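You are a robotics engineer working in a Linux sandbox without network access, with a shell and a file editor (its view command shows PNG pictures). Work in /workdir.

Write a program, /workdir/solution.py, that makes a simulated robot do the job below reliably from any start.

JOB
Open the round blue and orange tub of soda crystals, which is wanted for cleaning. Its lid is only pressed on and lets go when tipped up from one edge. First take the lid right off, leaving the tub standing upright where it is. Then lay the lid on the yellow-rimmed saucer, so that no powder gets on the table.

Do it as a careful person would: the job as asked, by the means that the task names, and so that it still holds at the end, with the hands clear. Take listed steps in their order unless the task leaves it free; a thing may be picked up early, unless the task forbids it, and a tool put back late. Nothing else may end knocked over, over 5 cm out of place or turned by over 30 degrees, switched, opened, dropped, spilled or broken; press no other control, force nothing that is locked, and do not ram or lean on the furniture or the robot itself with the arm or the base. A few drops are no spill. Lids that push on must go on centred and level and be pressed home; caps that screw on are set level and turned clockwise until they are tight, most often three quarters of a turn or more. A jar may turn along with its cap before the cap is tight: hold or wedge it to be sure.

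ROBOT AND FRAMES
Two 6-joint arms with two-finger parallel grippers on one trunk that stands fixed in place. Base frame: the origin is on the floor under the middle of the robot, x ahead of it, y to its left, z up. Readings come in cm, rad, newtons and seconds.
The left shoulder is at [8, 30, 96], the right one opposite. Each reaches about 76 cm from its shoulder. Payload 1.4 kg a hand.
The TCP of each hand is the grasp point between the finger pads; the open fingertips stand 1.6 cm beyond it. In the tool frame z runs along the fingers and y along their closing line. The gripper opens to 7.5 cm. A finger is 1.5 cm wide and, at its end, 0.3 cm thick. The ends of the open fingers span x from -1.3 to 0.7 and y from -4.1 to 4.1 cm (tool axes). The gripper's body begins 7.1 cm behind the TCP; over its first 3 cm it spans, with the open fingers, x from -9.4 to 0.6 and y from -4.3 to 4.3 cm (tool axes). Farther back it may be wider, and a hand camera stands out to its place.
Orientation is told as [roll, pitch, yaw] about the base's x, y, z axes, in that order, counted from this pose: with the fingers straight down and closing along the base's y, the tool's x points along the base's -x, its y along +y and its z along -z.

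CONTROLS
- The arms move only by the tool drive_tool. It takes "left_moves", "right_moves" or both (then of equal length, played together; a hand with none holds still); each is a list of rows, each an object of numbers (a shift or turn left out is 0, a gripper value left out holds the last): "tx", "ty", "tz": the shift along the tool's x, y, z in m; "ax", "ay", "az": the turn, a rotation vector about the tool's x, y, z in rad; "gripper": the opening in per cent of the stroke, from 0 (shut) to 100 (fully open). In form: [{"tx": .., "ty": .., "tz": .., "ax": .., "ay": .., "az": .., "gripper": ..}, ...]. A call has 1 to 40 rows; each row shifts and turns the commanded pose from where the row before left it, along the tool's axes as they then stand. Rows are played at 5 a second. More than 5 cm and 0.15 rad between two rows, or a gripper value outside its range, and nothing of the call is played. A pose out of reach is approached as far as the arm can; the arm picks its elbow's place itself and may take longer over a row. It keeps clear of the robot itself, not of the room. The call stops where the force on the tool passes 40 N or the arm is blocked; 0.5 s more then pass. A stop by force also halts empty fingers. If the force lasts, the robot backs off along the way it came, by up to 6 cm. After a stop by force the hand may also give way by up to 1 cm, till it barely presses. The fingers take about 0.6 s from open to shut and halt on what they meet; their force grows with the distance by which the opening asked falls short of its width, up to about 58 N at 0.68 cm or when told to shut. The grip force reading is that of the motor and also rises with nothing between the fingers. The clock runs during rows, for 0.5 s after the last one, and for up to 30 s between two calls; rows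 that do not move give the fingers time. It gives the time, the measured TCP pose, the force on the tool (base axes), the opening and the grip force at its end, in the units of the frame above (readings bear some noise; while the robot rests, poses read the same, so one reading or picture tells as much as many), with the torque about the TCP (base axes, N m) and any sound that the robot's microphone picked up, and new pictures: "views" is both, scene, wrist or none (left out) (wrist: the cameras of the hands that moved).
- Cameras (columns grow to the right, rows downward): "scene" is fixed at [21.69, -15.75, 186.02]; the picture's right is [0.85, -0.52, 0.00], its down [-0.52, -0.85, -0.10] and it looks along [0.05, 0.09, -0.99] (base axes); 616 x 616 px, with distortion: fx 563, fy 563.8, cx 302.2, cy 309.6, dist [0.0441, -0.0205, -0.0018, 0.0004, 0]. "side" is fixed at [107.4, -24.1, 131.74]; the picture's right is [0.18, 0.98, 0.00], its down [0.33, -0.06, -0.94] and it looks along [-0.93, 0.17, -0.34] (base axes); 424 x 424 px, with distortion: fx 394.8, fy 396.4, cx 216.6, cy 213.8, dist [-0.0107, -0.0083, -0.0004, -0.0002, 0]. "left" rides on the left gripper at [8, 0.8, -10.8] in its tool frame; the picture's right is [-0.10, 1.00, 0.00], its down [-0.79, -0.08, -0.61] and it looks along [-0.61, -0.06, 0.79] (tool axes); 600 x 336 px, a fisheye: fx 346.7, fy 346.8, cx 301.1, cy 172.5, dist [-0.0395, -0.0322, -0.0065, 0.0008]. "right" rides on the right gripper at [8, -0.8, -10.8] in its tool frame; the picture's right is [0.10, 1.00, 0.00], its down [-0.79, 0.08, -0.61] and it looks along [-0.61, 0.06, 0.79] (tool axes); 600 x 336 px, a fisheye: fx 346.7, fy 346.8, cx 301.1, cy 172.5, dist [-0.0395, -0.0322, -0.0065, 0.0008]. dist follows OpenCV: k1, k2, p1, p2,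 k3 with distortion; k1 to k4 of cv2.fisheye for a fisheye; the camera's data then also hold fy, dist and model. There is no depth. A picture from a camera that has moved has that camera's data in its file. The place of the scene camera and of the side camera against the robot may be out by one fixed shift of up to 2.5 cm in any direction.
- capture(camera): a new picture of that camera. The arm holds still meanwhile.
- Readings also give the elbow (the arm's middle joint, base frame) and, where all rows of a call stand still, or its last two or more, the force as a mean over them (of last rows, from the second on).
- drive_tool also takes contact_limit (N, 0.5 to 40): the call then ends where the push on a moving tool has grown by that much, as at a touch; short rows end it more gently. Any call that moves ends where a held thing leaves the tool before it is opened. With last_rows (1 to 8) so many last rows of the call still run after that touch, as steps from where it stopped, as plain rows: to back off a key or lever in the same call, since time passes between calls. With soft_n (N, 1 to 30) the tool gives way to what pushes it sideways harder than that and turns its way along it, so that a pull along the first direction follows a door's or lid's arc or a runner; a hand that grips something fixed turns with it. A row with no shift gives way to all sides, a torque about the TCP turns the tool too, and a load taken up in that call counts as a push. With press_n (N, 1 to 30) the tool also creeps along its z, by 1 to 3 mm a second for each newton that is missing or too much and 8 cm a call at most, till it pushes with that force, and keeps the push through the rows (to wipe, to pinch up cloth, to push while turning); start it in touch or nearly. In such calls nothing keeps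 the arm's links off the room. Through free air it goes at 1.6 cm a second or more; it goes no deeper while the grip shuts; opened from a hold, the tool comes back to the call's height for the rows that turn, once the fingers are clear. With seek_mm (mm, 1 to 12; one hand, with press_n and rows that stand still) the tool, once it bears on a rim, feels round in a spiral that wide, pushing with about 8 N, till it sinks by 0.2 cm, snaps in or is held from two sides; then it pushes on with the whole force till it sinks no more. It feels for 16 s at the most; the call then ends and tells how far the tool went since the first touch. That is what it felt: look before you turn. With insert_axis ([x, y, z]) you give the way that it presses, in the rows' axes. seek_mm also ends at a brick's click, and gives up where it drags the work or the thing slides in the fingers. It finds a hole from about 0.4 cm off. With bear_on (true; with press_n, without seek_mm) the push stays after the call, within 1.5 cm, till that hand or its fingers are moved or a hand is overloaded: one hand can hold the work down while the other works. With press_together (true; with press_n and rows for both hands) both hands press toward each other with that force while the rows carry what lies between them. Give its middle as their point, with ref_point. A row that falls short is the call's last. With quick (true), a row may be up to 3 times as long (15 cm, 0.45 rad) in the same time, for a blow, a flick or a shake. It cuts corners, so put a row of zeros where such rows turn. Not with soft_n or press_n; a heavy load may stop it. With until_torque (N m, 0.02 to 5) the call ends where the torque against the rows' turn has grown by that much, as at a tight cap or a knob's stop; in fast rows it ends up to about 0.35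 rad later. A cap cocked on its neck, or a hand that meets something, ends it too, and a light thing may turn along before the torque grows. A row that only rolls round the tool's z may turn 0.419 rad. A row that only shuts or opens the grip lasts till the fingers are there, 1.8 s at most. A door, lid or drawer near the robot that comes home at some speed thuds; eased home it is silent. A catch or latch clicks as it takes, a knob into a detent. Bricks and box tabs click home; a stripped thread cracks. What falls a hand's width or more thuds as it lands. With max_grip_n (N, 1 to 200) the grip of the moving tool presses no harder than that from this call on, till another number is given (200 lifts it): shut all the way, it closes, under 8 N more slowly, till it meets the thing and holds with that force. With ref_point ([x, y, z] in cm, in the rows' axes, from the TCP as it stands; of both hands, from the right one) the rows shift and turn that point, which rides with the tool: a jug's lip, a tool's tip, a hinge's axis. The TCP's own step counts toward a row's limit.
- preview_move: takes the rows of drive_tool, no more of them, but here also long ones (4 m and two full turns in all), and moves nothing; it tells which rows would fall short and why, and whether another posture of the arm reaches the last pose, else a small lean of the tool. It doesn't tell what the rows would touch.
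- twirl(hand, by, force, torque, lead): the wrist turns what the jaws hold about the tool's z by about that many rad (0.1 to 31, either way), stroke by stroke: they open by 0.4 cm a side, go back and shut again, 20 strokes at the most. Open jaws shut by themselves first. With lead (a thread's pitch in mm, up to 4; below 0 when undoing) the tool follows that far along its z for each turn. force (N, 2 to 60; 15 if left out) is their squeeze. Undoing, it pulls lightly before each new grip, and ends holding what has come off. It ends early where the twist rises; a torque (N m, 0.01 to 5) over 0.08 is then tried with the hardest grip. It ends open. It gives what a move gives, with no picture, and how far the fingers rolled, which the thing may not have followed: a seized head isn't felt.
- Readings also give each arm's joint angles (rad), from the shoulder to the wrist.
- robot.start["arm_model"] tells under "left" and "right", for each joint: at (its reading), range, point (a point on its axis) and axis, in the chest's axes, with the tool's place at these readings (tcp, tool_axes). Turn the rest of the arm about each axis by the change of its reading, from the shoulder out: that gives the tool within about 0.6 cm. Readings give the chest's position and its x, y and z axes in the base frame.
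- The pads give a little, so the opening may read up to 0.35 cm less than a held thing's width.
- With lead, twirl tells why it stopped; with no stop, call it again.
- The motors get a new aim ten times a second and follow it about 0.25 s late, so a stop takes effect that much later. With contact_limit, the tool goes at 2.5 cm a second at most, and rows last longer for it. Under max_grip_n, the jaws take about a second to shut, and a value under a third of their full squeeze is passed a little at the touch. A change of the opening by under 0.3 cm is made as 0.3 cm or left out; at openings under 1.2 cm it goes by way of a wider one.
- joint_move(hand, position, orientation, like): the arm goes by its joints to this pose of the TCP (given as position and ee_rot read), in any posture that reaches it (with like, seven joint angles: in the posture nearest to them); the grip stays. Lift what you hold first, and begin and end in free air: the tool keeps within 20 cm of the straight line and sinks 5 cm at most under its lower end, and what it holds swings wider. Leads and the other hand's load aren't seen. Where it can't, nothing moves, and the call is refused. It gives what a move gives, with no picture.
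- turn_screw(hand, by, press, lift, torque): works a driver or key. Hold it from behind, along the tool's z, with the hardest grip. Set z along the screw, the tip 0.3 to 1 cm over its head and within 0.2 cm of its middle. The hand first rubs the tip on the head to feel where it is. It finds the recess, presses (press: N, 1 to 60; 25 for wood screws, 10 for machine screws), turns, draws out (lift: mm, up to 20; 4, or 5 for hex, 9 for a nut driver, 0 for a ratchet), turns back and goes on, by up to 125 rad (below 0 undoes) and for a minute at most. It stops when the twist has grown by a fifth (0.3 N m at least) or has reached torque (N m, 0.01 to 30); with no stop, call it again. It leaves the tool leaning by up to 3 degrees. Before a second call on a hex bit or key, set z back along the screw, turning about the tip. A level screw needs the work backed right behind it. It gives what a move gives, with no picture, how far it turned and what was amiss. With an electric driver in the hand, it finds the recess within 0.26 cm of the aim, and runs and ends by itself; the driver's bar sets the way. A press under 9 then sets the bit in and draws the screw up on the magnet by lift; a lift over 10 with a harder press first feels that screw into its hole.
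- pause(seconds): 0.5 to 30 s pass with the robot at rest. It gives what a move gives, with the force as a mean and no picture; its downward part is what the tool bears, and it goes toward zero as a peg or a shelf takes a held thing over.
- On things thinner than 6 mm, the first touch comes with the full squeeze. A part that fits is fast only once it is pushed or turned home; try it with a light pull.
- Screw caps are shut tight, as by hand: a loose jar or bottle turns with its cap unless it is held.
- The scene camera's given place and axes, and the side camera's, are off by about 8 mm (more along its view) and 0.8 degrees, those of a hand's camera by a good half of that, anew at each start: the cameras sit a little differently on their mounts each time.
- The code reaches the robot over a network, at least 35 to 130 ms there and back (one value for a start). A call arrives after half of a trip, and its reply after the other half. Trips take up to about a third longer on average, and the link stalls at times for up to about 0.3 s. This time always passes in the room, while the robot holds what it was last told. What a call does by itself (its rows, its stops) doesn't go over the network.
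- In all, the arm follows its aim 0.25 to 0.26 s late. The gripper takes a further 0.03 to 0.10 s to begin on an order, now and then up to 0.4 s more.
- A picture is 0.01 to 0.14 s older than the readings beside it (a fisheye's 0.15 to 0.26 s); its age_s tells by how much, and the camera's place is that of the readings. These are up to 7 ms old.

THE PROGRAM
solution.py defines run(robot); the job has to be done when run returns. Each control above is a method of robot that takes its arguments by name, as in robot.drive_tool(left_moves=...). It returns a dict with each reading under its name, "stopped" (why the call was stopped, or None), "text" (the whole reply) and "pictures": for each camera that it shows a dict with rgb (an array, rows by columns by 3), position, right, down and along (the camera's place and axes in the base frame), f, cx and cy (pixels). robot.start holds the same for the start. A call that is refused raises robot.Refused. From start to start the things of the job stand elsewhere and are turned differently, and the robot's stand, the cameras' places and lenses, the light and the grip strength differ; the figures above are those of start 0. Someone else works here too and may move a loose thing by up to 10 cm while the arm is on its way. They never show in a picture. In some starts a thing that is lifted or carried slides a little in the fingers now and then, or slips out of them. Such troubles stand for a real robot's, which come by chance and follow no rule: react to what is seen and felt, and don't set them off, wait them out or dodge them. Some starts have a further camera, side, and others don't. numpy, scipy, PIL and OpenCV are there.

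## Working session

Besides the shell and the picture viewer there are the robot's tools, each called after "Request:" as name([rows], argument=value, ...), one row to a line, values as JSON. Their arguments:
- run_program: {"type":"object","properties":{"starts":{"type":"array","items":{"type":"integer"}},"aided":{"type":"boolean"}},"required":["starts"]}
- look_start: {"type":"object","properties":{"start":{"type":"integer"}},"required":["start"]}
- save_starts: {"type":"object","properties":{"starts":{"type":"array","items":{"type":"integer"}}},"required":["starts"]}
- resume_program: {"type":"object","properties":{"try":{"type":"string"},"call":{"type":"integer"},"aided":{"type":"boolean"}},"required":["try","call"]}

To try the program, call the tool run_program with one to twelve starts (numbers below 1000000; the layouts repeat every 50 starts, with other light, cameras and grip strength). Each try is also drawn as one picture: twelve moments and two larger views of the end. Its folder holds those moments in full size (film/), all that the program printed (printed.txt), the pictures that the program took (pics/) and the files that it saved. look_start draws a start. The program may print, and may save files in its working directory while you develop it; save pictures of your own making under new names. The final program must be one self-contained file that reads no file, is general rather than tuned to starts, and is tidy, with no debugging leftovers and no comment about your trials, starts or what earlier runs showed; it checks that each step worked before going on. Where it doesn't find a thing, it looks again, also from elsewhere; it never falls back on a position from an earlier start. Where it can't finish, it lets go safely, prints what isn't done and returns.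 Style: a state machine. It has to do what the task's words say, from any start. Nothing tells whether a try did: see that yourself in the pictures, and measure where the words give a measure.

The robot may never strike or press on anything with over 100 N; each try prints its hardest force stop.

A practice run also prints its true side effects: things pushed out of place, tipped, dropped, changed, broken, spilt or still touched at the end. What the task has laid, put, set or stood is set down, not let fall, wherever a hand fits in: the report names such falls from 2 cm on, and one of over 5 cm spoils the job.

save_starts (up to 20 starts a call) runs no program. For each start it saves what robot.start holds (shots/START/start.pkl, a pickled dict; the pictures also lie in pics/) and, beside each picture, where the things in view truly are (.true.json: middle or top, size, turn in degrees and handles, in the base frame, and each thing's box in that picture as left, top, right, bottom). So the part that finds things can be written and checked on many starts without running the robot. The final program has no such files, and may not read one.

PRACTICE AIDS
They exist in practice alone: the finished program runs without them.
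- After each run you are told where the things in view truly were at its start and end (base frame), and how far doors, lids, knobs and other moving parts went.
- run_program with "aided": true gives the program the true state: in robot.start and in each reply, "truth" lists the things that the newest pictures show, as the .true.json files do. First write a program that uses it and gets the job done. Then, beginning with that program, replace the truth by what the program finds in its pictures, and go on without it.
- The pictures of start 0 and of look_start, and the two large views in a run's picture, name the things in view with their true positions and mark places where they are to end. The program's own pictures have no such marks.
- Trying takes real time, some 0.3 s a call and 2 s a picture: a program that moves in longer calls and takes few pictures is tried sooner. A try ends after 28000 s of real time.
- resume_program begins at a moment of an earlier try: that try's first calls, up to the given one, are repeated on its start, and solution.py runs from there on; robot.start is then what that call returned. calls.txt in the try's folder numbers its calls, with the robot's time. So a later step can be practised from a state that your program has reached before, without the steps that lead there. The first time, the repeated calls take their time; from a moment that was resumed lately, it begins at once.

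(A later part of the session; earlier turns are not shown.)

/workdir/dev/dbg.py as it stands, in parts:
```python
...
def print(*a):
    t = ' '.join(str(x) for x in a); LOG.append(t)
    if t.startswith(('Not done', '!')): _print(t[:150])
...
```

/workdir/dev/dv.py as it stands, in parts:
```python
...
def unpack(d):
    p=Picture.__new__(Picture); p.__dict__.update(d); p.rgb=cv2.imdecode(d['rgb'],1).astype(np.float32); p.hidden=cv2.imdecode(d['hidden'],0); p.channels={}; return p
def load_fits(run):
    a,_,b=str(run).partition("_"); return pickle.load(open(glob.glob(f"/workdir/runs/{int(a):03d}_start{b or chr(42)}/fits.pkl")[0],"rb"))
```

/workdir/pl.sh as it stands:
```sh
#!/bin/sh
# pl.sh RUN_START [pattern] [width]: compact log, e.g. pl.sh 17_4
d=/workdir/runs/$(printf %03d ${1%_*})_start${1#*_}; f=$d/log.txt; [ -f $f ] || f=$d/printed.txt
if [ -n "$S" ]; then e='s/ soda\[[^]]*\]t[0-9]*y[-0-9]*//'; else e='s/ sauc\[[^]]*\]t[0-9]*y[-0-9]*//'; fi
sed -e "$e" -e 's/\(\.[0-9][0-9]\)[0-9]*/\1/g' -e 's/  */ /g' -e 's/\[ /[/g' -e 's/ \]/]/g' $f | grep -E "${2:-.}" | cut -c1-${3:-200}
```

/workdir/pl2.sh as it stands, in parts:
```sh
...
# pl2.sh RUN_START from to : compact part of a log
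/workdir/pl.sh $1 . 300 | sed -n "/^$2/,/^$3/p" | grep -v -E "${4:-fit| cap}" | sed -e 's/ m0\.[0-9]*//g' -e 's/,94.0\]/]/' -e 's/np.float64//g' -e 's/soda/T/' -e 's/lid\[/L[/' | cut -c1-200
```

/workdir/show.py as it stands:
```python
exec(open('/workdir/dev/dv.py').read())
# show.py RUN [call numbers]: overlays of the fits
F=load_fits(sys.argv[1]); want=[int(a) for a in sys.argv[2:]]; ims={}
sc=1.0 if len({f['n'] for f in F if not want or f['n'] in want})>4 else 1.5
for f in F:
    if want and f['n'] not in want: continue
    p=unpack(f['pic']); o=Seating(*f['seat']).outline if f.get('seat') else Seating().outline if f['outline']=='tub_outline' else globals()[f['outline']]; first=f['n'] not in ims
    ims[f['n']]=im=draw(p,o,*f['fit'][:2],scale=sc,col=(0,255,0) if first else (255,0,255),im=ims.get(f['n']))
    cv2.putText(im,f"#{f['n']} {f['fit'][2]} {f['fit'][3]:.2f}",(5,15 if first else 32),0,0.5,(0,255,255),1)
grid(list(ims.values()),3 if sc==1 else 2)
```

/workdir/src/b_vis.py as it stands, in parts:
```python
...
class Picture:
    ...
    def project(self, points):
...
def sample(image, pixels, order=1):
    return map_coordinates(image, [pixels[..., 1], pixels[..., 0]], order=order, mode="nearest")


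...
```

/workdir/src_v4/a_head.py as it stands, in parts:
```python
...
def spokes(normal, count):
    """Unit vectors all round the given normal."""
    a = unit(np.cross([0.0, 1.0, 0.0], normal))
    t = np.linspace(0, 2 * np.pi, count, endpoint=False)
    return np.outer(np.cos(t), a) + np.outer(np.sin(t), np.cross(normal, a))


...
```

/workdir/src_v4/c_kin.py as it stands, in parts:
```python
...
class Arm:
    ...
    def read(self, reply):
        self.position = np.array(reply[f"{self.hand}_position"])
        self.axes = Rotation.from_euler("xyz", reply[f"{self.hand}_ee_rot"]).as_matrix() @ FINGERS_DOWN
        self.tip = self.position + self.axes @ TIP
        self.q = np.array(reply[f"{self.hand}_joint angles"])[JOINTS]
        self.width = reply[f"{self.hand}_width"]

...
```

Request:
run_program(starts=[2,3,11,21,52,53,0,4,8,61,71,16], aided=true)

```text
start 2: the program ran to its end; ended at 114 s after 77 calls; force stops 0; side effects: none; picture: runs/041_start2/film.png
truly, at the start (base frame, cm): soda crystals tub middle [67.5, -23.2, 94.0], turned -27.0 degrees; lid middle [67.5, -23.2, 99.2], turned -27.0 degrees; saucer middle [58.6, -0.1, 89.5], turned 140.0 degrees; round stool seat middle [14.0, -61.0, 64.3], turned to -0.0 degrees (shut -1350.0, open 4050.0)
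truly, at the end (base frame, cm): soda crystals tub middle [68.0, -23.5, 94.0], turned -30.0 degrees; lid middle [56.5, -0.7, 90.8], turned -10.0 degrees; saucer middle [58.2, 0.0, 89.5], turned 141.0 degrees
truly, parts that move: round stool seat turns from -1350 (shut) to 4050 (open) degrees: -0 at the start, -0 to -0 on the way, -0 at the end
! Q8+ lid off 1.8 z90.8 t9 n77

start 3: the program ran to its end; ended at 218 s after 135 calls; force stops 0; side effects: none; picture: runs/041_start3/film.png
truly, at the start (base frame, cm): soda crystals tub middle [68.9, -20.8, 94.0], turned -126.0 degrees; lid middle [68.9, -20.8, 99.2], turned -126.0 degrees; saucer middle [64.4, -1.7, 89.5], turned -156.0 degrees; round stool seat middle [14.0, -61.0, 64.3], turned to -0.0 degrees (shut -1350.0, open 4050.0)
truly, at the end (base frame, cm): soda crystals tub middle [69.8, -21.0, 94.0], turned -133.0 degrees; lid middle [69.8, -21.0, 99.2], turned -133.0 degrees; saucer middle [64.4, -1.7, 89.5], turned -156.0 degrees
truly, parts that move: round stool seat turns from -1350 (shut) to 4050 (open) degrees: -0 at the start, -0 to -0 on the way, -0 at the end
! sight_tub: the tub and its lid are not where they were
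! sight_tub: the tub and its lid are not where they were
! clamp: the tub and its lid are not where they were
! sight_tub: the tub and its lid are not where they were
! sight_tub: the tub and its lid are not where they were
! sight_tub: the tub and its lid are not where they were
! sight_tub: the tub and its lid are not where they were
! sight_tub: the tub and its lid are not where they were
Not done: take the lid off the tub and lay it on the saucer (the tub and its lid are not where they were).
! Q8- Q5- lid off 20.0 z99.2 t0 n135

start 11: the program ran to its end; ended at 118 s after 77 calls; force stops 0; side effects: none; picture: runs/041_start11/film.png
truly, at the start (base frame, cm): soda crystals tub middle [64.7, -3.2, 94.0], turned 8.0 degrees; lid middle [64.7, -3.2, 99.2], turned 8.0 degrees; saucer middle [60.7, 25.0, 89.5], turned -3.0 degrees; monitor power button middle [40.8, -76.6, 103.6], slid to -0.0 (shut 0.0, open 0.2); round stool seat middle [9.0, -51.0, 64.3], turned to -0.0 degrees (shut -1350.0, open 4050.0)
truly, at the end (base frame, cm): soda crystals tub middle [65.1, -3.5, 94.0], turned 6.0 degrees; lid middle [62.5, 25.1, 90.7], turned 67.0 degrees; saucer middle [61.4, 25.2, 89.5], turned -1.0 degrees
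truly, parts that move: monitor power button slides from 0 (shut) to 2 (open) mm: -0 at the start, -0 to -0 on the way, -0 at the end; round stool seat turns from -1350 (shut) to 4050 (open) degrees: -0 at the start, -0 to -0 on the way, -0 at the end
! Q12+ lid off 1.1 z90.7 t6 n77

start 21: the program ran to its end; ended at 127 s after 81 calls; force stops 0; side effects: none; picture: runs/041_start21/film.png
truly, at the start (base frame, cm): soda crystals tub middle [72.1, -10.9, 94.0], turned -17.0 degrees; lid middle [72.1, -10.9, 99.2], turned -17.0 degrees; saucer middle [54.4, -0.5, 89.5], turned -26.0 degrees; ramekin middle [80.0, -40.4, 90.9], turned -90.0 degrees; round stool seat middle [24.0, -61.0, 64.3], turned to -0.0 degrees (shut -1350.0, open 4050.0)
truly, at the end (base frame, cm): soda crystals tub middle [72.6, -11.1, 94.0], turned -20.0 degrees; lid middle [53.7, 0.8, 90.8], turned -42.0 degrees; saucer middle [54.3, -0.4, 89.5], turned -25.0 degrees
truly, parts that move: round stool seat turns from -1350 (shut) to 4050 (open) degrees: -0 at the start, -0 to -0 on the way, -0 at the end
! Q10+ lid off 1.3 z90.8 t7 n81

start 52: the program ran to its end; ended at 171 s after 113 calls; force stops 0; side effects: none; picture: runs/041_start52/film.png
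truly, at the start (base frame, cm): soda crystals tub middle [67.5, -23.2, 94.0], turned -27.0 degrees; lid middle [67.5, -23.2, 99.2], turned -27.0 degrees; saucer middle [58.6, -0.1, 89.5], turned 140.0 degrees; round stool seat middle [14.0, -61.0, 64.3], turned to -0.0 degrees (shut -1350.0, open 4050.0)
truly, at the end (base frame, cm): soda crystals tub middle [68.6, -23.5, 94.0], turned -30.0 degrees; lid middle [60.0, 0.6, 90.7], turned 15.0 degrees; saucer middle [59.0, 0.0, 89.5], turned 138.0 degrees
truly, parts that move: round stool seat turns from -1350 (shut) to 4050 (open) degrees: -0 at the start, -0 to -0 on the way, -0 at the end
! pry: stopped in row 2 (left hand): the arm was blocked (hand on s
! Q8+ lid off 1.2 z90.7 t5 n113

start 53: the program ran to its end; ended at 375 s after 301 calls; force stops 0; side effects: tub with lid was pushed out of place; picture: runs/041_start53/film.png
truly, at the start (base frame, cm): soda crystals tub middle [68.9, -20.8, 94.0], turned -126.0 degrees; lid middle [68.9, -20.8, 99.2], turned -126.0 degrees; saucer middle [64.4, -1.7, 89.5], turned -156.0 degrees; round stool seat middle [14.0, -61.0, 64.3], turned to -0.0 degrees (shut -1350.0, open 4050.0)
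truly, at the end (base frame, cm): soda crystals tub middle [67.4, -14.4, 94.0], turned -129.0 degrees; lid middle [63.4, -1.1, 90.7], turned -95.0 degrees; saucer middle [64.4, -1.8, 89.5], turned -156.0 degrees
truly, parts that move: round stool seat turns from -1350 (shut) to 4050 (open) degrees: -0 at the start, -0 to -0 on the way, -0 at the end
! clamp: the tub and its lid are not where they were
! unclamp: the lid does not let go
! unclamp: the left arm does not reach
! recover: the left arm does not reach
! Q5- Q5- Q9- Q5- Q3- Q9- Q10- Q10+ lid off 1.2 z90.7 t5 n301

start 0: the program ran to its end; ended at 122 s after 81 calls; force stops 0; side effects: none; picture: runs/041_start0/film.png
truly, at the start (base frame, cm): soda crystals tub middle [42.8, -0.7, 94.0], turned -33.0 degrees; lid middle [42.8, -0.7, 99.2], turned -33.0 degrees; saucer middle [39.6, 17.7, 89.5], turned 117.0 degrees; monitor power button middle [40.8, -76.6, 103.6], slid to -0.0 (shut 0.0, open 0.2); round stool seat middle [9.0, -51.0, 64.3], turned to -0.0 degrees (shut -1350.0, open 4050.0); ramekin middle [65.0, -31.8, 90.9], turned -90.0 degrees
truly, at the end (base frame, cm): soda crystals tub middle [43.0, -0.4, 94.0], turned -33.0 degrees; lid middle [40.8, 18.2, 90.7], turned -81.0 degrees; saucer middle [39.9, 17.8, 89.5], turned 114.0 degrees; ramekin middle [65.0, -31.8, 90.9], turned -90.0 degrees
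truly, parts that move: monitor power button slides from 0 (shut) to 2 (open) mm: -0 at the start, -0 to -0 on the way, -0 at the end; round stool seat turns from -1350 (shut) to 4050 (open) degrees: -0 at the start, -0 to -0 on the way, -0 at the end
! Q15+ lid off 1.0 z90.7 t6 n81

start 4: the program ran to its end; ended at 138 s after 106 calls; force stops 0; side effects: none; picture: runs/041_start4/film.png
truly, at the start (base frame, cm): soda crystals tub middle [36.4, -20.1, 94.0], turned 156.0 degrees; lid middle [36.4, -20.1, 99.2], turned 156.0 degrees; saucer middle [44.0, -3.9, 89.5], turned -93.0 degrees; ramekin middle [53.8, -42.0, 90.9], turned -90.0 degrees; monitor power button middle [40.8, -81.6, 103.6], slid to -0.0 (shut 0.0, open 0.2); round stool seat middle [9.0, -56.0, 64.3], turned to -0.0 degrees (shut -1350.0, open 4050.0)
truly, at the end (base frame, cm): soda crystals tub middle [36.8, -20.9, 94.0], turned 150.0 degrees; lid middle [43.7, -2.9, 90.7], turned 158.0 degrees; saucer middle [43.9, -4.0, 89.5], turned -98.0 degrees; ramekin middle [53.8, -42.0, 90.9], turned -90.0 degrees
truly, parts that move: monitor power button slides from 0 (shut) to 2 (open) mm: -0 at the start, -0 to -0 on the way, -0 at the end; round stool seat turns from -1350 (shut) to 4050 (open) degrees: -0 at the start, -0 to -0 on the way, -0 at the end
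! Q15- Q21+ lid off 1.1 z90.7 t5 n106

start 8: the program ran to its end; ended at 168 s after 137 calls; force stops 0; side effects: none; picture: runs/041_start8/film.png
truly, at the start (base frame, cm): soda crystals tub middle [52.5, -17.9, 94.0], turned -50.0 degrees; lid middle [52.5, -17.9, 99.2], turned -50.0 degrees; saucer middle [38.8, 21.9, 89.5], turned -80.0 degrees; monitor power button middle [40.8, -76.6, 103.6], slid to -0.0 (shut 0.0, open 0.2); round stool seat middle [9.0, -51.0, 64.3], turned to -0.0 degrees (shut -1350.0, open 4050.0)
truly, at the end (base frame, cm): soda crystals tub middle [54.1, -18.8, 94.0], turned -55.0 degrees; lid middle [39.6, 23.5, 90.7], turned 30.0 degrees; saucer middle [39.0, 22.3, 89.5], turned -79.0 degrees; monitor power button middle [40.8, -76.6, 103.6], slid to -0.0 (shut 0.0, open 0.2); ramekin middle [65.0, -32.8, 90.9], turned -90.0 degrees
truly, parts that move: monitor power button slides from 0 (shut) to 2 (open) mm: -0 at the start, -0 to -0 on the way, -0 at the end; round stool seat turns from -1350 (shut) to 4050 (open) degrees: -0 at the start, -0 to -0 on the way, -0 at the end
! Q15- Q18- Q20+ lid off 1.3 z90.7 t7 n137

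start 61: the program ran to its end; ended at 151 s after 105 calls; force stops 0; side effects: none; picture: runs/041_start61/film.png
truly, at the start (base frame, cm): soda crystals tub middle [64.7, -3.2, 94.0], turned 8.0 degrees; lid middle [64.7, -3.2, 99.2], turned 8.0 degrees; saucer middle [60.7, 25.0, 89.5], turned -3.0 degrees; monitor power button middle [40.8, -76.6, 103.6], slid to -0.0 (shut 0.0, open 0.2); round stool seat middle [9.0, -51.0, 64.3], turned to -0.0 degrees (shut -1350.0, open 4050.0)
truly, at the end (base frame, cm): soda crystals tub middle [65.8, -4.0, 94.0], turned 4.0 degrees; lid middle [63.1, 24.2, 90.8], turned 73.0 degrees; saucer middle [61.6, 24.9, 89.5], turned -1.0 degrees
truly, parts that move: monitor power button slides from 0 (shut) to 2 (open) mm: -0 at the start, -0 to -0 on the way, -0 at the end; round stool seat turns from -1350 (shut) to 4050 (open) degrees: -0 at the start, -0 to -0 on the way, -0 at the end
! Q12- Q13+ lid off 1.7 z90.8 t6 n105

start 71: the program ran to its end; ended at 122 s after 79 calls; force stops 0; side effects: none; picture: runs/041_start71/film.png
truly, at the start (base frame, cm): soda crystals tub middle [72.1, -10.9, 94.0], turned -17.0 degrees; lid middle [72.1, -10.9, 99.2], turned -17.0 degrees; saucer middle [54.4, -0.5, 89.5], turned -26.0 degrees; ramekin middle [80.0, -40.4, 90.9], turned -90.0 degrees; round stool seat middle [24.0, -61.0, 64.3], turned to -0.0 degrees (shut -1350.0, open 4050.0)
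truly, at the end (base frame, cm): soda crystals tub middle [72.5, -11.4, 94.0], turned -21.0 degrees; lid middle [53.3, 0.1, 90.8], turned 29.0 degrees; saucer middle [54.7, -0.4, 89.5], turned -22.0 degrees
truly, parts that move: round stool seat turns from -1350 (shut) to 4050 (open) degrees: -0 at the start, -0 to -0 on the way, -0 at the end
! Q10+ lid off 1.5 z90.8 t8 n79

start 16: the program ran to its end; ended at 235 s after 156 calls; force stops 0; side effects: none; picture: runs/041_start16/film.png
truly, at the start (base frame, cm): soda crystals tub middle [51.2, -13.6, 94.0], turned 134.0 degrees; lid middle [51.2, -13.6, 99.2], turned 134.0 degrees; saucer middle [53.3, 18.4, 89.5], turned -50.0 degrees; round stool seat middle [19.0, -56.0, 64.3], turned to -0.0 degrees (shut -1350.0, open 4050.0); ramekin middle [67.3, -42.0, 90.9], turned -90.0 degrees
truly, at the end (base frame, cm): soda crystals tub middle [52.4, -14.5, 94.0], turned 132.0 degrees; lid middle [52.6, 19.0, 90.7], turned 109.0 degrees; saucer middle [53.6, 18.2, 89.5], turned -54.0 degrees; ramekin middle [67.3, -42.0, 90.9], turned -90.0 degrees
truly, parts that move: round stool seat turns from -1350 (shut) to 4050 (open) degrees: -0 at the start, -0 to -0 on the way, -0 at the end
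! draw: the tub has come along with the lid
! pinch: the fingers missed the lid's rim
! Q15- Q18+ lid off 1.3 z90.7 t5 n156
```

```bash
cd /workdir && ./pl.sh 41_3 . 220 | grep -v " cap" | sed -e 's/ m0\.[0-9]*//g' -e 's/np.float64//g' | sed -n 1,120p | cut -c1-190
```

```text
soda[68.9,-20.8,94.0]t0y-126 lid[68.9,-20.8,99.2]t0y-126
survey
 #1 t4 | l [33.85 29.8 106.97] e[0.06 -0.12 -0.04] w7.49 F[3 0 2] | r [33.38 -29.96 106.79] e[-0.41 -0.03 -0.22] w7.49 F[-3 0 -2] soda[68.9,-20.8,94.0]t0y-126 lid[68.9,-20.8,99.2]t0y-126
 discs [(array([70.2, -23.2]), 6.12, 1.43, 55), (array([61.5, -3.2]), 6.75, 1.35, 5)]
sight_tub
 PLAN [68.62 -22.69 98.3] [63.84 -2.93 89.1] left in -88 hd -58 dip 3 s0.96 off[0. 0. 0.] | right in 54 hd 54 dip 36 s0.00 off[0. 0. 0.] [(8.2), (1.9)]
 #5 t12 | l [64.68 -12.4 108.26] e[0.01 0.33 0.47] w7.49 F[-4 4 0] | r [58.15 -28.79 105.76] e[-0.5 0.03 -0.03] w7.49 F[-7 1 -3] soda[68.9,-20.8,94.0]t0y-126 lid[68.9,-20.8,99.2]t0y-126
 fit tub [69.24 -21.3 98.75] d[-0.02 -0.24 -0.07] n[1.94 -0.11] 272 0.93
 locate [69.56 -21.31 98.93]
 fit tub [69.37 -20.61 98.71] d[0.67 0.29 0.] n[1.99 -1.87] 182 0.56
 fit tub [73.56 -18.46 96.67] d[-0.28 0.08 0.14] n[-2.05 -2.] 140 0.41
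 fit tub [69.39 -20.59 98.68] d[1.81 2.23 -1.5] n[1.85 -1.63] 179 0.56
 fit tub [69.39 -19.85 102.92] d[-0.4 -0.32 0.28] n[-0.09 -0.14] 59 0.30
 locate None
! sight_tub: the tub and its lid are not where they were
recover
 #8 t18 | l [64.71 -12.42 108.34] e[0.04 0.31 0.54] w1.32 F[-3 3 0] soda[68.9,-20.8,94.0]t0y-126 lid[68.9,-20.8,99.2]t0y-126
 #9 t19 | r [58.21 -28.82 105.8] e[-0.44 0. 0.01] w7.49 F[-7 2 -3] soda[68.9,-20.8,94.0]t0y-126 lid[68.9,-20.8,99.2]t0y-126
survey
 #10 t24 | l [33.79 29.76 107.02] e[-0.02 -0.15 0.] w1.32 F[3 0 2] | r [34.06 -29.92 107.02] e[0.26 -0. 0.] w7.49 F[2 0 1] soda[68.9,-20.8,94.0]t0y-126 lid[68.9,-20.8,99.2]t0y-126
 discs [(array([70.2, -23.2]), 6.12, 1.43, 57), (array([61.5, -3.2]), 6.75, 1.36, 5)]
sight_tub
 PLAN [68.62 -22.69 98.3] [63.84 -2.93 89.1] left in -88 hd -58 dip 3 s0.96 off[0. 0. 0.63] | right in 54 hd 54 dip 36 s0.00 off[0. 0. 0.] [(7.7), (1.9)]
 #14 t33 | l [63.61 -10.14 110.51] e[-0.26 0.6 0.19] w7.49 F[-7 4 0] | r [56.2 -29.99 107.38] e[-0.45 0.06 0.09] w7.49 F[-6 2 -5] soda[68.9,-20.8,94.0]t0y-126 lid[68.9,-20.8,99.2]t0y-126
 fit tub [69.17 -21.37 98.54] d[-0.35 -0.64 -0.25] n[1.93 -0.18] 241 0.93
 locate [69.57 -21.41 98.77]
 fit tub [69.35 -20.56 98.66] d[-0.29 -0.26 0.45] n[1.79 -2.24] 202 0.62
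 fit tub [69.34 -20.57 98.67] d[1.35 0.94 -0.88] n[1.8 -2.23] 203 0.62
 fit tub [69.36 -20.56 98.66] d[-4.48 -1.96 2.25] n[1.8 -2.24] 204 0.63
 fit tub [67.17 -22.54 100.09] d[0.46 0.52 -1.05] n[-0.69 2.17] 121 0.38
 locate None
! sight_tub: the tub and its lid are not where they were
recover
 #17 t36 | l [63.61 -10.17 110.64] e[-0.26 0.57 0.32] w1.30 F[-6 3 0] soda[68.9,-20.8,94.0]t0y-126 lid[68.9,-20.8,99.2]t0y-126
 #18 t37 | r [56.22 -30. 107.4] e[-0.43 0.05 0.11] w7.49 F[-6 2 -4] soda[68.9,-20.8,94.0]t0y-126 lid[68.9,-20.8,99.2]t0y-126
survey
 #19 t42 | l [34.01 29.91 107.06] e[0.21 0. 0.04] w1.30 F[0 -1 -1] | r [34.19 -30.05 107.08] e[0.38 -0.13 0.06] w7.49 F[2 0 2] soda[68.9,-20.8,94.0]t0y-126 lid[68.9,-20.8,99.2]t0y-126
 discs [(array([70.2, -23.2]), 6.12, 1.43, 58), (array([61.5, -3.2]), 6.75, 1.36, 5)]
sight_tub
 PLAN [68.62 -22.69 98.3] [63.84 -2.93 89.1] left in -88 hd -58 dip 3 s0.96 off[0. 0. 0.47] | right in 54 hd 54 dip 36 s0.00 off[0. 0. 0.] [(7.7), (1.9)]
 #23 t50 | l [63.3 -8.6 111.96] e[0.22 0.15 -0.09] w7.49 F[-5 4 -1] | r [54.42 -31.23 108.98] e[-0.25 0.05 0.18] w7.49 F[-1 1 0] soda[68.9,-20.8,94.0]t0y-126 lid[68.9,-20.8,99.2]t0y-126
 fit tub [69.1 -21.34 98.49] d[0.16 -0.47 -0.32] n[1.85 -0.05] 253 0.93
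 locate [69.53 -21.35 98.69]
 fit tub [69.22 -20.46 98.58] d[-0.41 -0.15 0.39] n[1.86 -1.97] 221 0.68
 fit tub [69.22 -20.46 98.59] d[1.2 1.04 -0.97] n[1.87 -1.96] 220 0.68
 fit tub [69.22 -20.46 98.58] d[-2.23 -1.34 1.4] n[1.85 -1.98] 220 0.68
 fit tub [67.21 -21.53 99.67] d[2.66 1.07 -0.9] n[3.81 -1.99] 174 0.54
 locate [69.56 -20.81 98.7]
 PLAN [68.62 -22.69 98.3] [63.84 -2.93 89.1] left in -88 hd -58 dip 3 s0.96 off[0.91 1.34 0.39] | right in 54 hd 54 dip 28 s0.00 off[0.94 1.88 0.41] [(7.5), (2.5)]
 #26 t54 | l [63.93 -7.6 112.27] e[-0.05 -0.19 0.28] w1.30 F[-3 1 -1] | r [56. -30.37 109.56] e[-0.34 0.12 0.36] w7.49 F[-1 1 0] soda[68.9,-20.8,94.0]t0y-126 lid[68.9,-20.8,99.2]t0y-126
 fit tub [69.35 -21. 98.47] d[-0.18 -0.2 -0.02] n[1.94 -0.1] 279 0.93
 locate [69.82 -21.02 98.68]
 fit tub [69.11 -20.37 98.65] d[0.19 0.3 -0.11] n[2.28 -2.28] 179 0.61
 fit tub [69.13 -20.36 98.64] d[-1.52 -1.08 0.78] n[2.27 -2.32] 180 0.62
 fit tub [69.13 -20.35 98.63] d[-3.66 -1.82 1.9] n[2.27 -2.33] 179 0.61
 fit tub [69.1 -20.37 98.65] d[2.12 1.36 -1.12] n[2.28 -2.25] 178 0.61
 locate [69.56 -20.79 98.77]
 #29 t59 | l [69.97 -12.62 95.66] e[0.08 0.25 0.53] w1.30 F[-9 6 2] | r [65.61 -26.24 94.93] e[-0.26 -0.28 0.33] w7.49 F[0 -1 1] soda[68.9,-20.8,94.0]t0y-126 lid[68.9,-20.8,99.2]t0y-126
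clamp
 fit tub [69.59 -21.58 99.18] d[-0.33 -0.55 0.51] n[2.18 -0.71] 110 0.83
 locate [69.45 -21.53 99.27]
 #31 t61 | l [69.48 -14.27 96.58] e[-0.07 -0.01 0.81] w1.30 F[-5 4 1] soda[68.9,-20.8,94.0]t0y-126 lid[68.9,-20.8,99.2]t0y-126
 fit tub [69.56 -21.4 99.21] d[0.01 0.17 0.03] n[2.06 -0.2] 121 0.82
 locate [69.47 -21.39 99.23]
 fit tub [69.67 -20.38 99.36] d[-0.04 0.57 0.54] n[3.19 -1.55] 114 0.82
 locate [69.42 -20.26 99.42]
 #34 t62 | r [66. -25. 94.91] e[-0.06 -0.12 0.28] w7.49 F[7 -2 3] soda[68.9,-20.8,94.0]t0y-126 lid[68.9,-20.8,99.2]t0y-126
 #35 t63 | r [65.8 -25.23 95.6] e[-0.1 0.08 -0.75] w7.49 F[7 -1 -1] soda[68.9,-20.8,94.0]t0y-126 lid[68.9,-20.8,99.2]t0y-126
 fit tub [69.65 -20.81 99.44] d[0.02 -0.45 0.1] n[2.95 -1.62] 88 0.69
 fit tub [69.26 -21.31 100.84] d[-1.5 -1.88 0.89] n[-8.97 -11.81] 50 0.36
 fit tub [69.65 -20.82 99.45] d[-0.6 1.04 0.16] n[2.94 -1.66] 88 0.68
 fit tub [69.61 -20.67 98.61] d[-1.52 -1.7 1.11] n[-9.53 -11.98] 33 0.32
 locate [69.45 -20.7 99.51]
 #37 t66 | l [69.68 -14.85 96.4] e[0.15 0.17 0.87] w1.30 F[-11 8 1] | r [66.61 -25. 95.88] e[-0.22 -0.33 0.59] w7.49 F[-12 4 -2] soda[68.9,-20.8,94.0]t0y-126 lid[68.9,-20.8,99.2]t0y-126
 #38 t66 | r [66.3 -24.71 95.21] e[-0.17 -0.26 0.55] w7.49 F[-8 2 -2] soda[68.9,-20.8,94.0]t0y-126 lid[68.9,-20.8,99.2]t0y-126
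 #39 t68 | r [66.65 -24.97 95.38] e[-0.14 -0.05 0.51] w7.49 F[-8 2 -1] soda[68.9,-20.8,94.0]t0y-126 lid[68.9,-20.8,99.2]t0y-126
 #40 t69 | l [69.9 -15.35 96.48] e[0.24 0.47 0.79] w1.30 F[-7 5 1] | r [66.87 -24.03 95.49] e[-0.26 -0.16 0.53] w7.49 F[-3 0 0] soda[68.9,-20.8,94.0]t0y-126 lid[68.9,-20.8,99.2]t0y-126
 #41 t70 | l [69.87 -15.56 96.56] e[1.33 1.74 0.76] w1.27 F[2 2 1] | r [66.86 -23.94 95.4] e[0.23 -1.57 0.82] w7.49 F[-11 0 0] soda[69.0,-20.9,94.0]t0y-126 lid[69.0,-20.9,99.2]t0y-126
 #42 t70 | l [69.79 -15.64 96.63] e[2.4 3.1 0.72] w1.27 F[6 2 1] | r [66.85 -23.79 95.2] e[0.74 -2.91 0.96] w7.49 F[2 -6 2] soda[69.0,-20.9,94.0]t0y-126 lid[69.0,-20.9,99.2]t0y-126
 #43 t72 | l [69.75 -15.77 96.63] e[3.56 4.38 0.59] w1.27 F[8 3 0] | r [66.86 -23.71 94.88] e[1.32 -4.28 0.98] w7.49 F[10 -11 5] soda[69.0,-20.9,94.0]t0y-127 lid[69.0,-20.9,99.2]t0y-127
 SQUEEZE 7.5 [(array([0., -7., -0.]), 0.94), (array([1., 8., -2.]), 0.54)]
pry
 #44 t73 | l [69.82 -15.71 96.74] e[3.59 4.46 -0.09] w1.75 F[4 5 1] soda[69.0,-20.9,94.0]t0y-127 lid[69.0,-20.9,99.2]t0y-127
 fit tub [69.31 -21.89 99.37] d[-0.25 -0.5 0.14] n[2.18 -0.31] 111 0.79
 #46 t74 | l [69.84 -15.65 96.26] e[3.6 4.51 -0.55] w3.62 F[3 5 1] soda[69.0,-20.8,94.0]t0y-127 lid[69.0,-20.8,99.2]t0y-127
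 fit body [69.33 -21.82 99.44] d[0.02 0.07 0.07] n[1.97 -0.17] 69 0.72
 lid_gap 0.03
 #48 t75 | l [69.8 -15.64 96.01] e[3.57 4.52 -0.79] w4.08 F[0 7 1] soda[69.1,-20.8,94.0]t0y-127 lid[69.1,-20.8,99.2]t0y-127
 fit body [69.34 -21.83 99.44] d[0.03 0.07 0.07] n[1.88 -0.09] 72 0.75
 lid_gap -2.22e-16
 #50 t76 | l [69.59 -15.81 95.1] e[3.39 4.33 -0.89] w1.27 F[0 8 1] soda[69.1,-20.9,94.0]t0y-127 lid[69.1,-20.9,99.2]t0y-127
 POPPED False 7.5
unclamp
 #51 t78 | l [69.92 -15.5 94.59] e[0.24 0.31 -1.06] w1.27 F[7 -4 -2] | r [67.11 -24.18 94.29] e[-0.02 -0.29 -0.63] w7.49 F[-4 2 -1] soda[69.2,-21.0,94.0]t0y-128 lid[69.2,-21.0,99.2]t0y-128
 #52 t80 | l [70.01 -15.3 94.76] e[0.04 0.05 -2.63] w1.30 F[1 -1 -2] | r [67.04 -24.43 95.] e[-0.02 -0.16 -1.61] w7.49 F[-8 2 -5] soda[69.2,-21.0,94.0]t0y-128 lid[69.2,-21.0,99.2]t0y-128
 #53 t81 | l [69.88 -15.43 95.52] e[0.18 0.37 -3.16] w1.30 F[0 -1 -1] | r [67.01 -24.15 95.5] e[0.03 -0.44 -1.17] w7.49 F[8 -1 1] soda[69.2,-21.0,94.0]t0y-128 lid[69.2,-21.0,99.2]t0y-128
 #54 t82 | l [69.93 -15.45 95.78] e[0.02 0.14 -3.05] w1.30 F[0 0 -2] soda[69.2,-21.0,94.0]t0y-128 lid[69.2,-21.0,99.2]t0y-128
 #55 t83 | l [69.94 -15.4 95.9] e[0.03 0.06 -2.15] w1.30 F[5 -3 -2] soda[69.2,-21.0,94.0]t0y-129 lid[69.2,-21.0,99.2]t0y-129
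 #56 t85 | l [69.55 -12.6 96.69] e[-0.03 -0.19 -1.27] w1.27 F[4 -3 -2] | r [65.03 -26.63 95.13] e[0.03 0.08 -0.86] w7.49 F[8 -2 1] soda[69.2,-21.0,94.0]t0y-129 lid[69.2,-21.0,99.2]t0y-129
clamp
 fit tub [70.05 -21.29 99.24] d[0.5 0.11 0.04] n[2. -0.17] 123 0.81
 locate [69.96 -21.28 99.29]
 #58 t86 | l [70.15 -13.52 97.21] e[0.1 0.48 1.4] w1.27 F[-6 5 2] soda[69.2,-21.0,94.0]t0y-129 lid[69.2,-21.0,99.2]t0y-129
 #59 t87 | l [70. -13.9 95.79] e[0.16 0.35 0.8] w1.27 F[-6 4 0] soda[69.2,-21.0,94.0]t0y-129 lid[69.2,-21.0,99.2]t0y-129
 #60 t88 | l [70.17 -13.7 96.23] e[-0.1 -0.13 -1.] w1.27 F[5 -3 -1] soda[69.2,-21.0,94.0]t0y-129 lid[69.2,-21.0,99.2]t0y-129
 fit tub [69.97 -21.51 99.31] d[-0.1 -0.23 0.04] n[2.05 -0.49] 113 0.82
 locate [69.86 -21.49 99.37]
 fit tub [69.92 -20.98 99.46] d[0.25 -0.16 0.01] n[2.62 -1.91] 114 0.72
 fit tub [69.92 -20.98 99.46] d[-0.41 -0.1 0.04] n[2.62 -1.9] 114 0.72
 fit tub [69.92 -20.98 99.46] d[1.64 1.36 0.55] n[2.6 -1.92] 113 0.72
 fit tub [69.84 -21. 98.81] d[-1.38 -1.57 1.18] n[-10.25 -13.49] 51 0.30
 locate [69.72 -20.84 99.49]
 #63 t91 | r [66.03 -25.61 95.74] e[-0.23 -0.05 0.56] w7.49 F[-8 1 -1] soda[69.2,-21.0,94.0]t0y-129 lid[69.2,-21.0,99.2]t0y-129
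 #64 t92 | l [69.98 -14.87 96.94] e[-0.03 0.16 1.11] w1.27 F[-6 5 1] | r [66.67 -24.89 95.18] e[-0.29 -0.12 0.52] w7.49 F[-8 0 -1] soda[69.2,-21.0,94.0]t0y-129 lid[69.2,-21.0,99.2]t0y-129
 #65 t94 | l [70.1 -14.9 96.1] e[-0.07 -0.13 0.84] w1.27 F[2 -1 -1] | r [67.25 -25.15 95.94] e[0.05 -0.02 -0.69] w7.49 F[7 -2 0] soda[69.2,-21.0,94.0]t0y-129 lid[69.2,-21.0,99.2]t0y-129
 #66 t95 | l [70.21 -14.81 96.34] e[0.14 0.06 -0.87] w1.27 F[1 -1 0] | r [66.66 -24.87 95.63] e[0.21 -0.26 -0.45] w7.49 F[5 -1 1] soda[69.2,-21.0,94.0]t0y-129 lid[69.2,-21.0,99.2]t0y-129
 #67 t97 | l [70.35 -15.56 97.06] e[0.34 0.42 1.19] w1.30 F[-2 2 1] | r [67.26 -24.24 95.51] e[-0.38 -0.18 0.21] w7.49 F[-1 -1 0] soda[69.3,-21.0,94.0]t0y-129 lid[69.3,-21.0,99.2]t0y-129
 #68 t98 | l [70.55 -15.26 96.55] e[0.02 0.04 0.78] w1.27 F[-3 1 1] soda[69.3,-21.0,94.0]t0y-129 lid[69.3,-21.0,99.2]t0y-129
 #69 t99 | l [70.27 -15.64 96.62] e[0.93 1.24 0.74] w1.27 F[5 -1 -1] m-0.00 | r [67.32 -23.99 95.14] e[0.2 -1.53 0.25] w7.49 F[-13 0 -3] soda[69.4,-21.0,94.0]t0y-129 lid[69.4,-21.0,99.2]t0y-
 #70 t100 | l [70.28 -15.77 97.01] e[2.15 2.63 1.01] w1.27 F[7 -1 -1] m-0.00 | r [67.35 -23.9 95.18] e[0.78 -3.01 0.66] w7.49 F[-9 -4 -1] soda[69.4,-21.0,94.0]t0y-130 lid[69.4,-21.0,99.2]t0y
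```

```bash
cd /workdir && ./pl.sh 41_3 "cap right" 40 | head -20 | tr '\n' ' '; cat dev/dv.py; python3 show.py 41_3 7 16 25 28
```

```text
 #7 cap right soda[68.9,-20.8,94.0]t0y-1  #16 cap right soda[68.9,-20.8,94.0]t0y-  #25 cap right soda[68.9,-20.8,94.0]t0y-  #28 cap right soda[68.9,-20.8,94.0]t0y-  #33 cap right soda[68.9,-20.8,94.0]t0y-  #36 cap right soda[68.9,-20.8,94.0]t0y-  #62 cap right soda[69.2,-21.0,94.0]t0y-  #94 cap right soda[69.8,-21.0,94.0]t0y-  #103 cap right soda[69.8,-21.0,94.0]t0y  #112 cap right soda[69.8,-21.0,94.0]t0y  #121 cap right soda[69.8,-21.0,94.0]t0y  #130 cap right soda[69.8,-21.0,94.0]t0y import pickle,json,time,glob,sys,os
for f in ('a_head','b_vis','c_kin'): exec(open(f'/workdir/src/{f}.py').read())
np.set_printoptions(precision=2,suppress=True,linewidth=170)
def load_pic(path):
    d=json.load(open(path[:-4]+'.json')); d['rgb']=cv2.imread(path)[:,:,::-1]; return d
def draw(p,outline,top,normal,scale=1.5,col=(0,255,0),im=None):
    if im is None:
        im=p.rgb[:,:,::-1].copy(); im[p.hidden>0]=im[p.hidden>0]*0.7+[60,0,60]
        im=cv2.resize(im.astype(np.uint8),None,fx=scale,fy=scale,interpolation=cv2.INTER_CUBIC)
    for pts,_,_,keep,_ in outline(p.position,top,normal):
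        for u in p.project(pts[keep]): cv2.circle(im,tuple(np.round((u+.5)*scale-.5).astype(int)),1,col,-1)
    return im
def grid(ims,n,out='/workdir/v/a.png'):
    H=max(i.shape[0] for i in ims); W=max(i.shape[1] for i in ims)
    ims=[np.pad(i,((0,H-i.shape[0]),(0,W-i.shape[1]),(0,0))) for i in ims]
    while len(ims)%n: ims.append(ims[0]*0)
    cv2.imwrite(out,np.vstack([np.hstack(ims[k:k+n]) for k in range(0,len(ims),n)]))

def unpack(d):
    p=Picture.__new__(Picture); p.__dict__.update(d); p.rgb=cv2.imdecode(d['rgb'],1).astype(np.float32); p.hidden=cv2.imdecode(d['hidden'],0); p.channels={}; return p
def load_fits(run):
    a,_,b=str(run).partition("_"); return pickle.load(open(glob.glob(f"/workdir/runs/{int(a):03d}_start{b or chr(42)}/fits.pkl")[0],"rb"))
```

View /workdir/v/a.png

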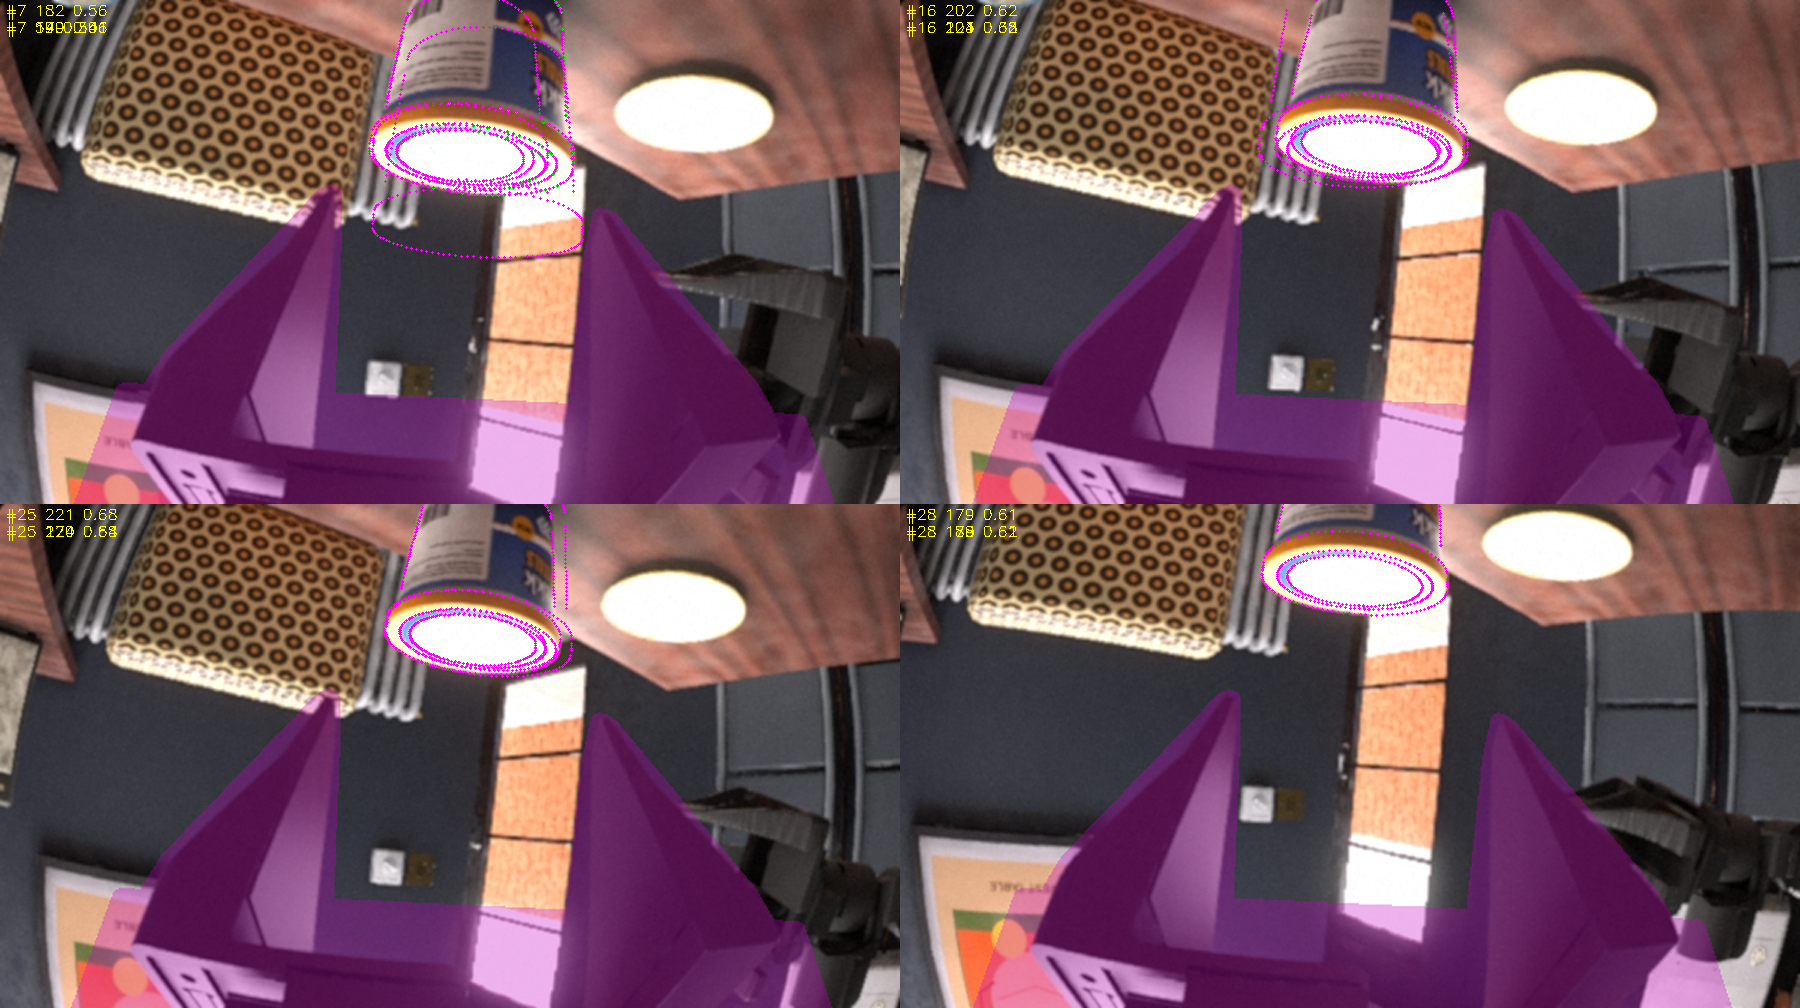

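```bash
cd /workdir && cat dev/t49.py; cat > dev/t53.py <<'EOF'
exec(open('/workdir/dev/dv.py').read())
F=load_fits('41_3')
for n in (7,16,28):
    f=[x for x in F if x['n']==n][0]; p=unpack(f['pic']); top,nr=f['fit'][:2]
    for r in (2,4.3,4.62,4.95,5.4):
        px=p.project(top-0.14*nr+r*spokes(nr,12))
        print(n,r,[int(v) for v in sample(p.rgb.min(2),px)])
EOF
python3 dev/t53.py; ./pl.sh 41_53 . 260 | grep -v -E " cap|fit|locate|discs|marks" | sed -e 's/np.float64//g' -e 's/ lid\[.*//' -e 's/,94.0\]/]/' | cut -c1-170 | grep -E "^[a-z!]|PLAN|SQUEEZE|POPPED|gap" | head -90
```

```text
exec(open('/workdir/dev/dv.py').read())
from multiprocessing import Pool
import collections
# refit every stored tub fit with the present outline: shares of right and of wrong fits by kind of view
def one(d):
    global RING_SLOPE
    F=[f for f in pickle.load(open(d+'/fits.pkl','rb')) if f['outline'] in('outline','tub_outline') and not f['kw']]
    G=collections.defaultdict(list); out=[]
    for f in F: G[f['n']].append(f)
    for n,fs in G.items():
        p=unpack(fs[0]['pic']); b=max(fs,key=lambda f:f['fit'][2]); v=p.position-b['fit'][0]; el=np.degrees(np.arcsin(v@b['fit'][1]/np.linalg.norm(v)))
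        if v@b['fit'][1]<3: continue
        for f in [b]+[f for f in fs if np.linalg.norm(f['fit'][0]-b['fit'][0])>1.5]:
            r=[]
            for RING_SLOPE in (0,0.45,0.6):
                x=fit_outline(p,Seating().outline,f['top'],f['normal']); r+=[x.found,x.share,np.linalg.norm(x.top-b['fit'][0])]
            out.append((d[5:],n,f is b,el,*r))
    return out
if __name__=='__main__':
    R=sum(Pool(2).map(one,[d for g in sys.argv[1:] for d in sorted(glob.glob('runs/'+g))]),[]); pickle.dump(R,open('v/t49.pkl','wb'))
    for lo,hi in ((0,17),(17,21),(21,27),(27,90)):
        for k,name in enumerate(('0','.45','.6')):
            A=np.array([r[4+3*k:7+3*k] for r in R if lo<=r[3]<hi]); 
            if not len(A): continue
            ok=A[:,2]<0.8; bad=(A[:,2]>1.5)&(A[:,0]>30)
            print(f'el {lo}-{hi} slope {name}: right n{ok.sum()} share',np.percentile(A[ok,1],[0,5,50]),'found',np.percentile(A[ok,0],[0,50]),f'| wrong n{bad.sum()}',np.sort(A[bad,1])[-5:],A[bad,0].max(initial=0))
7 2 [253, 254, 252, 252, 254, 254, 253, 254, 255, 254, 253, 253]
7 4.3 [226, 253, 255, 252, 255, 254, 254, 232, 202, 222, 222, 214]
7 4.62 [232, 252, 255, 253, 254, 254, 253, 212, 169, 136, 158, 206]
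7 4.95 [241, 251, 254, 250, 252, 254, 253, 243, 219, 216, 247, 244]
7 5.4 [223, 250, 254, 246, 242, 250, 213, 186, 193, 210, 244, 224]
16 2 [255, 254, 254, 253, 254, 253, 254, 254, 253, 253, 254, 254]
16 4.3 [234, 246, 254, 255, 254, 255, 248, 215, 234, 219, 222, 208]
16 4.62 [247, 251, 254, 252, 254, 253, 238, 192, 193, 122, 140, 196]
16 4.95 [235, 250, 253, 250, 251, 254, 251, 222, 241, 216, 237, 232]
16 5.4 [221, 226, 246, 247, 234, 249, 212, 153, 179, 188, 238, 199]
28 2 [252, 253, 254, 252, 254, 252, 254, 254, 253, 253, 254, 254]
28 4.3 [233, 254, 254, 253, 253, 254, 250, 229, 226, 221, 215, 202]
28 4.62 [231, 251, 253, 254, 254, 254, 250, 202, 166, 137, 134, 184]
28 4.95 [237, 247, 252, 248, 248, 253, 250, 235, 218, 214, 240, 237]
28 5.4 [219, 238, 254, 247, 234, 233, 205, 172, 164, 196, 220, 206]
soda[68.9,-20.8]t0y-126
survey
sight_tub
 PLAN [70.36 -20.1 100.03] [65.77 -0.36 90.83] left in -88 hd -58 dip 3 s0.96 off[0. 0. 0.] | right in 54 hd 54 dip 28 s0.00 off[0. 0. 0.] [(7.3), (2.9)]
 PLAN [70.36 -20.1 100.03] [65.77 -0.36 90.83] left in -88 hd -58 dip 3 s0.96 off[-0.65 -1.32 -1.29] | right in 54 hd 54 dip 28 s0.00 off[-0.65 -0.59 -1.03] [(7.8), (2.7)
clamp
 SQUEEZE 5.0 [(array([-4., -2., 1.]), 0.76), (array([-1., 5., -1.]), 0.47)]
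pry
 lid_gap 0.03
 lid_gap 0.03
 POPPED False 5.0
unclamp
clamp
! clamp: the tub and its lid are not where they were
recover
survey
sight_tub
 PLAN [70.59 -19.86 100.03] [65.77 -0.36 90.83] left in -88 hd -58 dip 3 s0.96 off[0. 0. -0.86] | right in 54 hd 54 dip 28 s0.00 off[0. 0. -0.49] [(7.2), (4.3)]
 PLAN [70.59 -19.86 100.03] [65.77 -0.36 90.83] left in -88 hd -58 dip 3 s0.96 off[-0.61 -1.44 -1.37] | right in 54 hd 54 dip 28 s0.00 off[-0.51 -0.7 -1.09] [(8.8), (3.0)
clamp
 SQUEEZE 5.25 [(array([-6., -0., 2.]), 0.85), (array([-1., 6., -2.]), 0.5)]
pry
 lid_gap -2.22e-16
 lid_gap 0.03
 POPPED False 5.25
unclamp
clamp
 SQUEEZE 8.66 [(array([-6., -3., -1.]), 0.94), (array([-2., 8., -2.]), 0.57)]
pry
 lid_gap 0.03
 lid_gap 0.03
 POPPED False 8.66
unclamp
! unclamp: the lid does not let go
recover
survey
sight_tub
 PLAN [71.07 -19.62 100.03] [65.77 -0.36 90.83] left in -88 hd -52 dip 4 s0.96 off[0. 0. -0.89] | right in 54 hd 54 dip 28 s0.00 off[0. 0. -0.46] [(7.8), (6.2)]
 PLAN [71.07 -19.62 100.03] [65.77 -0.36 90.83] left in -88 hd -52 dip 4 s0.96 off[-0.63 -1.52 -1.53] | right in 54 hd 54 dip 28 s0.00 off[-0.58 -0.72 -1.23] [(10.2), (3.
clamp
 SQUEEZE 5.0 [(array([-3., -3., 0.]), 0.41), (array([1., 6., -2.]), 0.48)]
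pry
 lid_gap -2.22e-16
 lid_gap 0.03
 POPPED False 5.0
unclamp
clamp
 SQUEEZE 2.62 [(array([9., -9., -1.]), 0.74), (array([-1., 2., 0.]), 0.3)]
pry
 lid_gap 0.03
 lid_gap -2.22e-16
 POPPED False 2.62
unclamp
clamp
 SQUEEZE 8.66 [(array([-5., -4., 1.]), 0.82), (array([1., 9., -2.]), 0.56)]
pry
 lid_gap 0.03
 lid_gap 0.03
 POPPED False 8.66
unclamp
! unclamp: the left arm does not reach
recover
! recover: the left arm does not reach
recover
survey
sight_tub
 PLAN [68.23 -12.78 100.03] [65.77 -0.36 90.83] left in -102 hd -72 dip 3 s0.96 off[0. 0. -0.76] | right in 40 hd 40 dip 36 s0.00 off[0. 0. -0.4] [(2.4), (0.4)]
 PLAN [68.23 -12.78 100.03] [65.77 -0.36 90.83] left in -110 hd -74 dip -1 s0.98 off[-0.81 -1.75 -1.43] | right in 40 hd 40 dip 36 s0.00 off[-0.52 -0.87 -1.24] [(3.1), (0
clamp
 SQUEEZE 10.0 [(array([-3., -10., -1.]), 0.75), (array([5., 10., -3.]), 0.64)]
pry
 lid_gap -2.22e-16
 lid_gap nan
 POPPED False 10.0
unclamp
clamp
 SQUEEZE 10.5 [(array([-4., -9., -0.]), 0.78), (array([3., 10., -2.]), 0.61)]
pry
 lid_gap 1.59
 POPPED True 10.5
unclamp
survey
sight_lid
 PLAN [68.71 -13.25 100.03] [65.77 -0.36 90.83] left in -75 hd -75 dip 2 s1.00 off[0. 0. -0.7]
 PLAN [68.71 -13.25 100.03] [65.77 -0.36 90.83] left in -75 hd -75 dip 2 s1.00 off[-0.87 -1.48 -1.15]
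pinch
free
 lid_gap 1.71
draw
regrip
```

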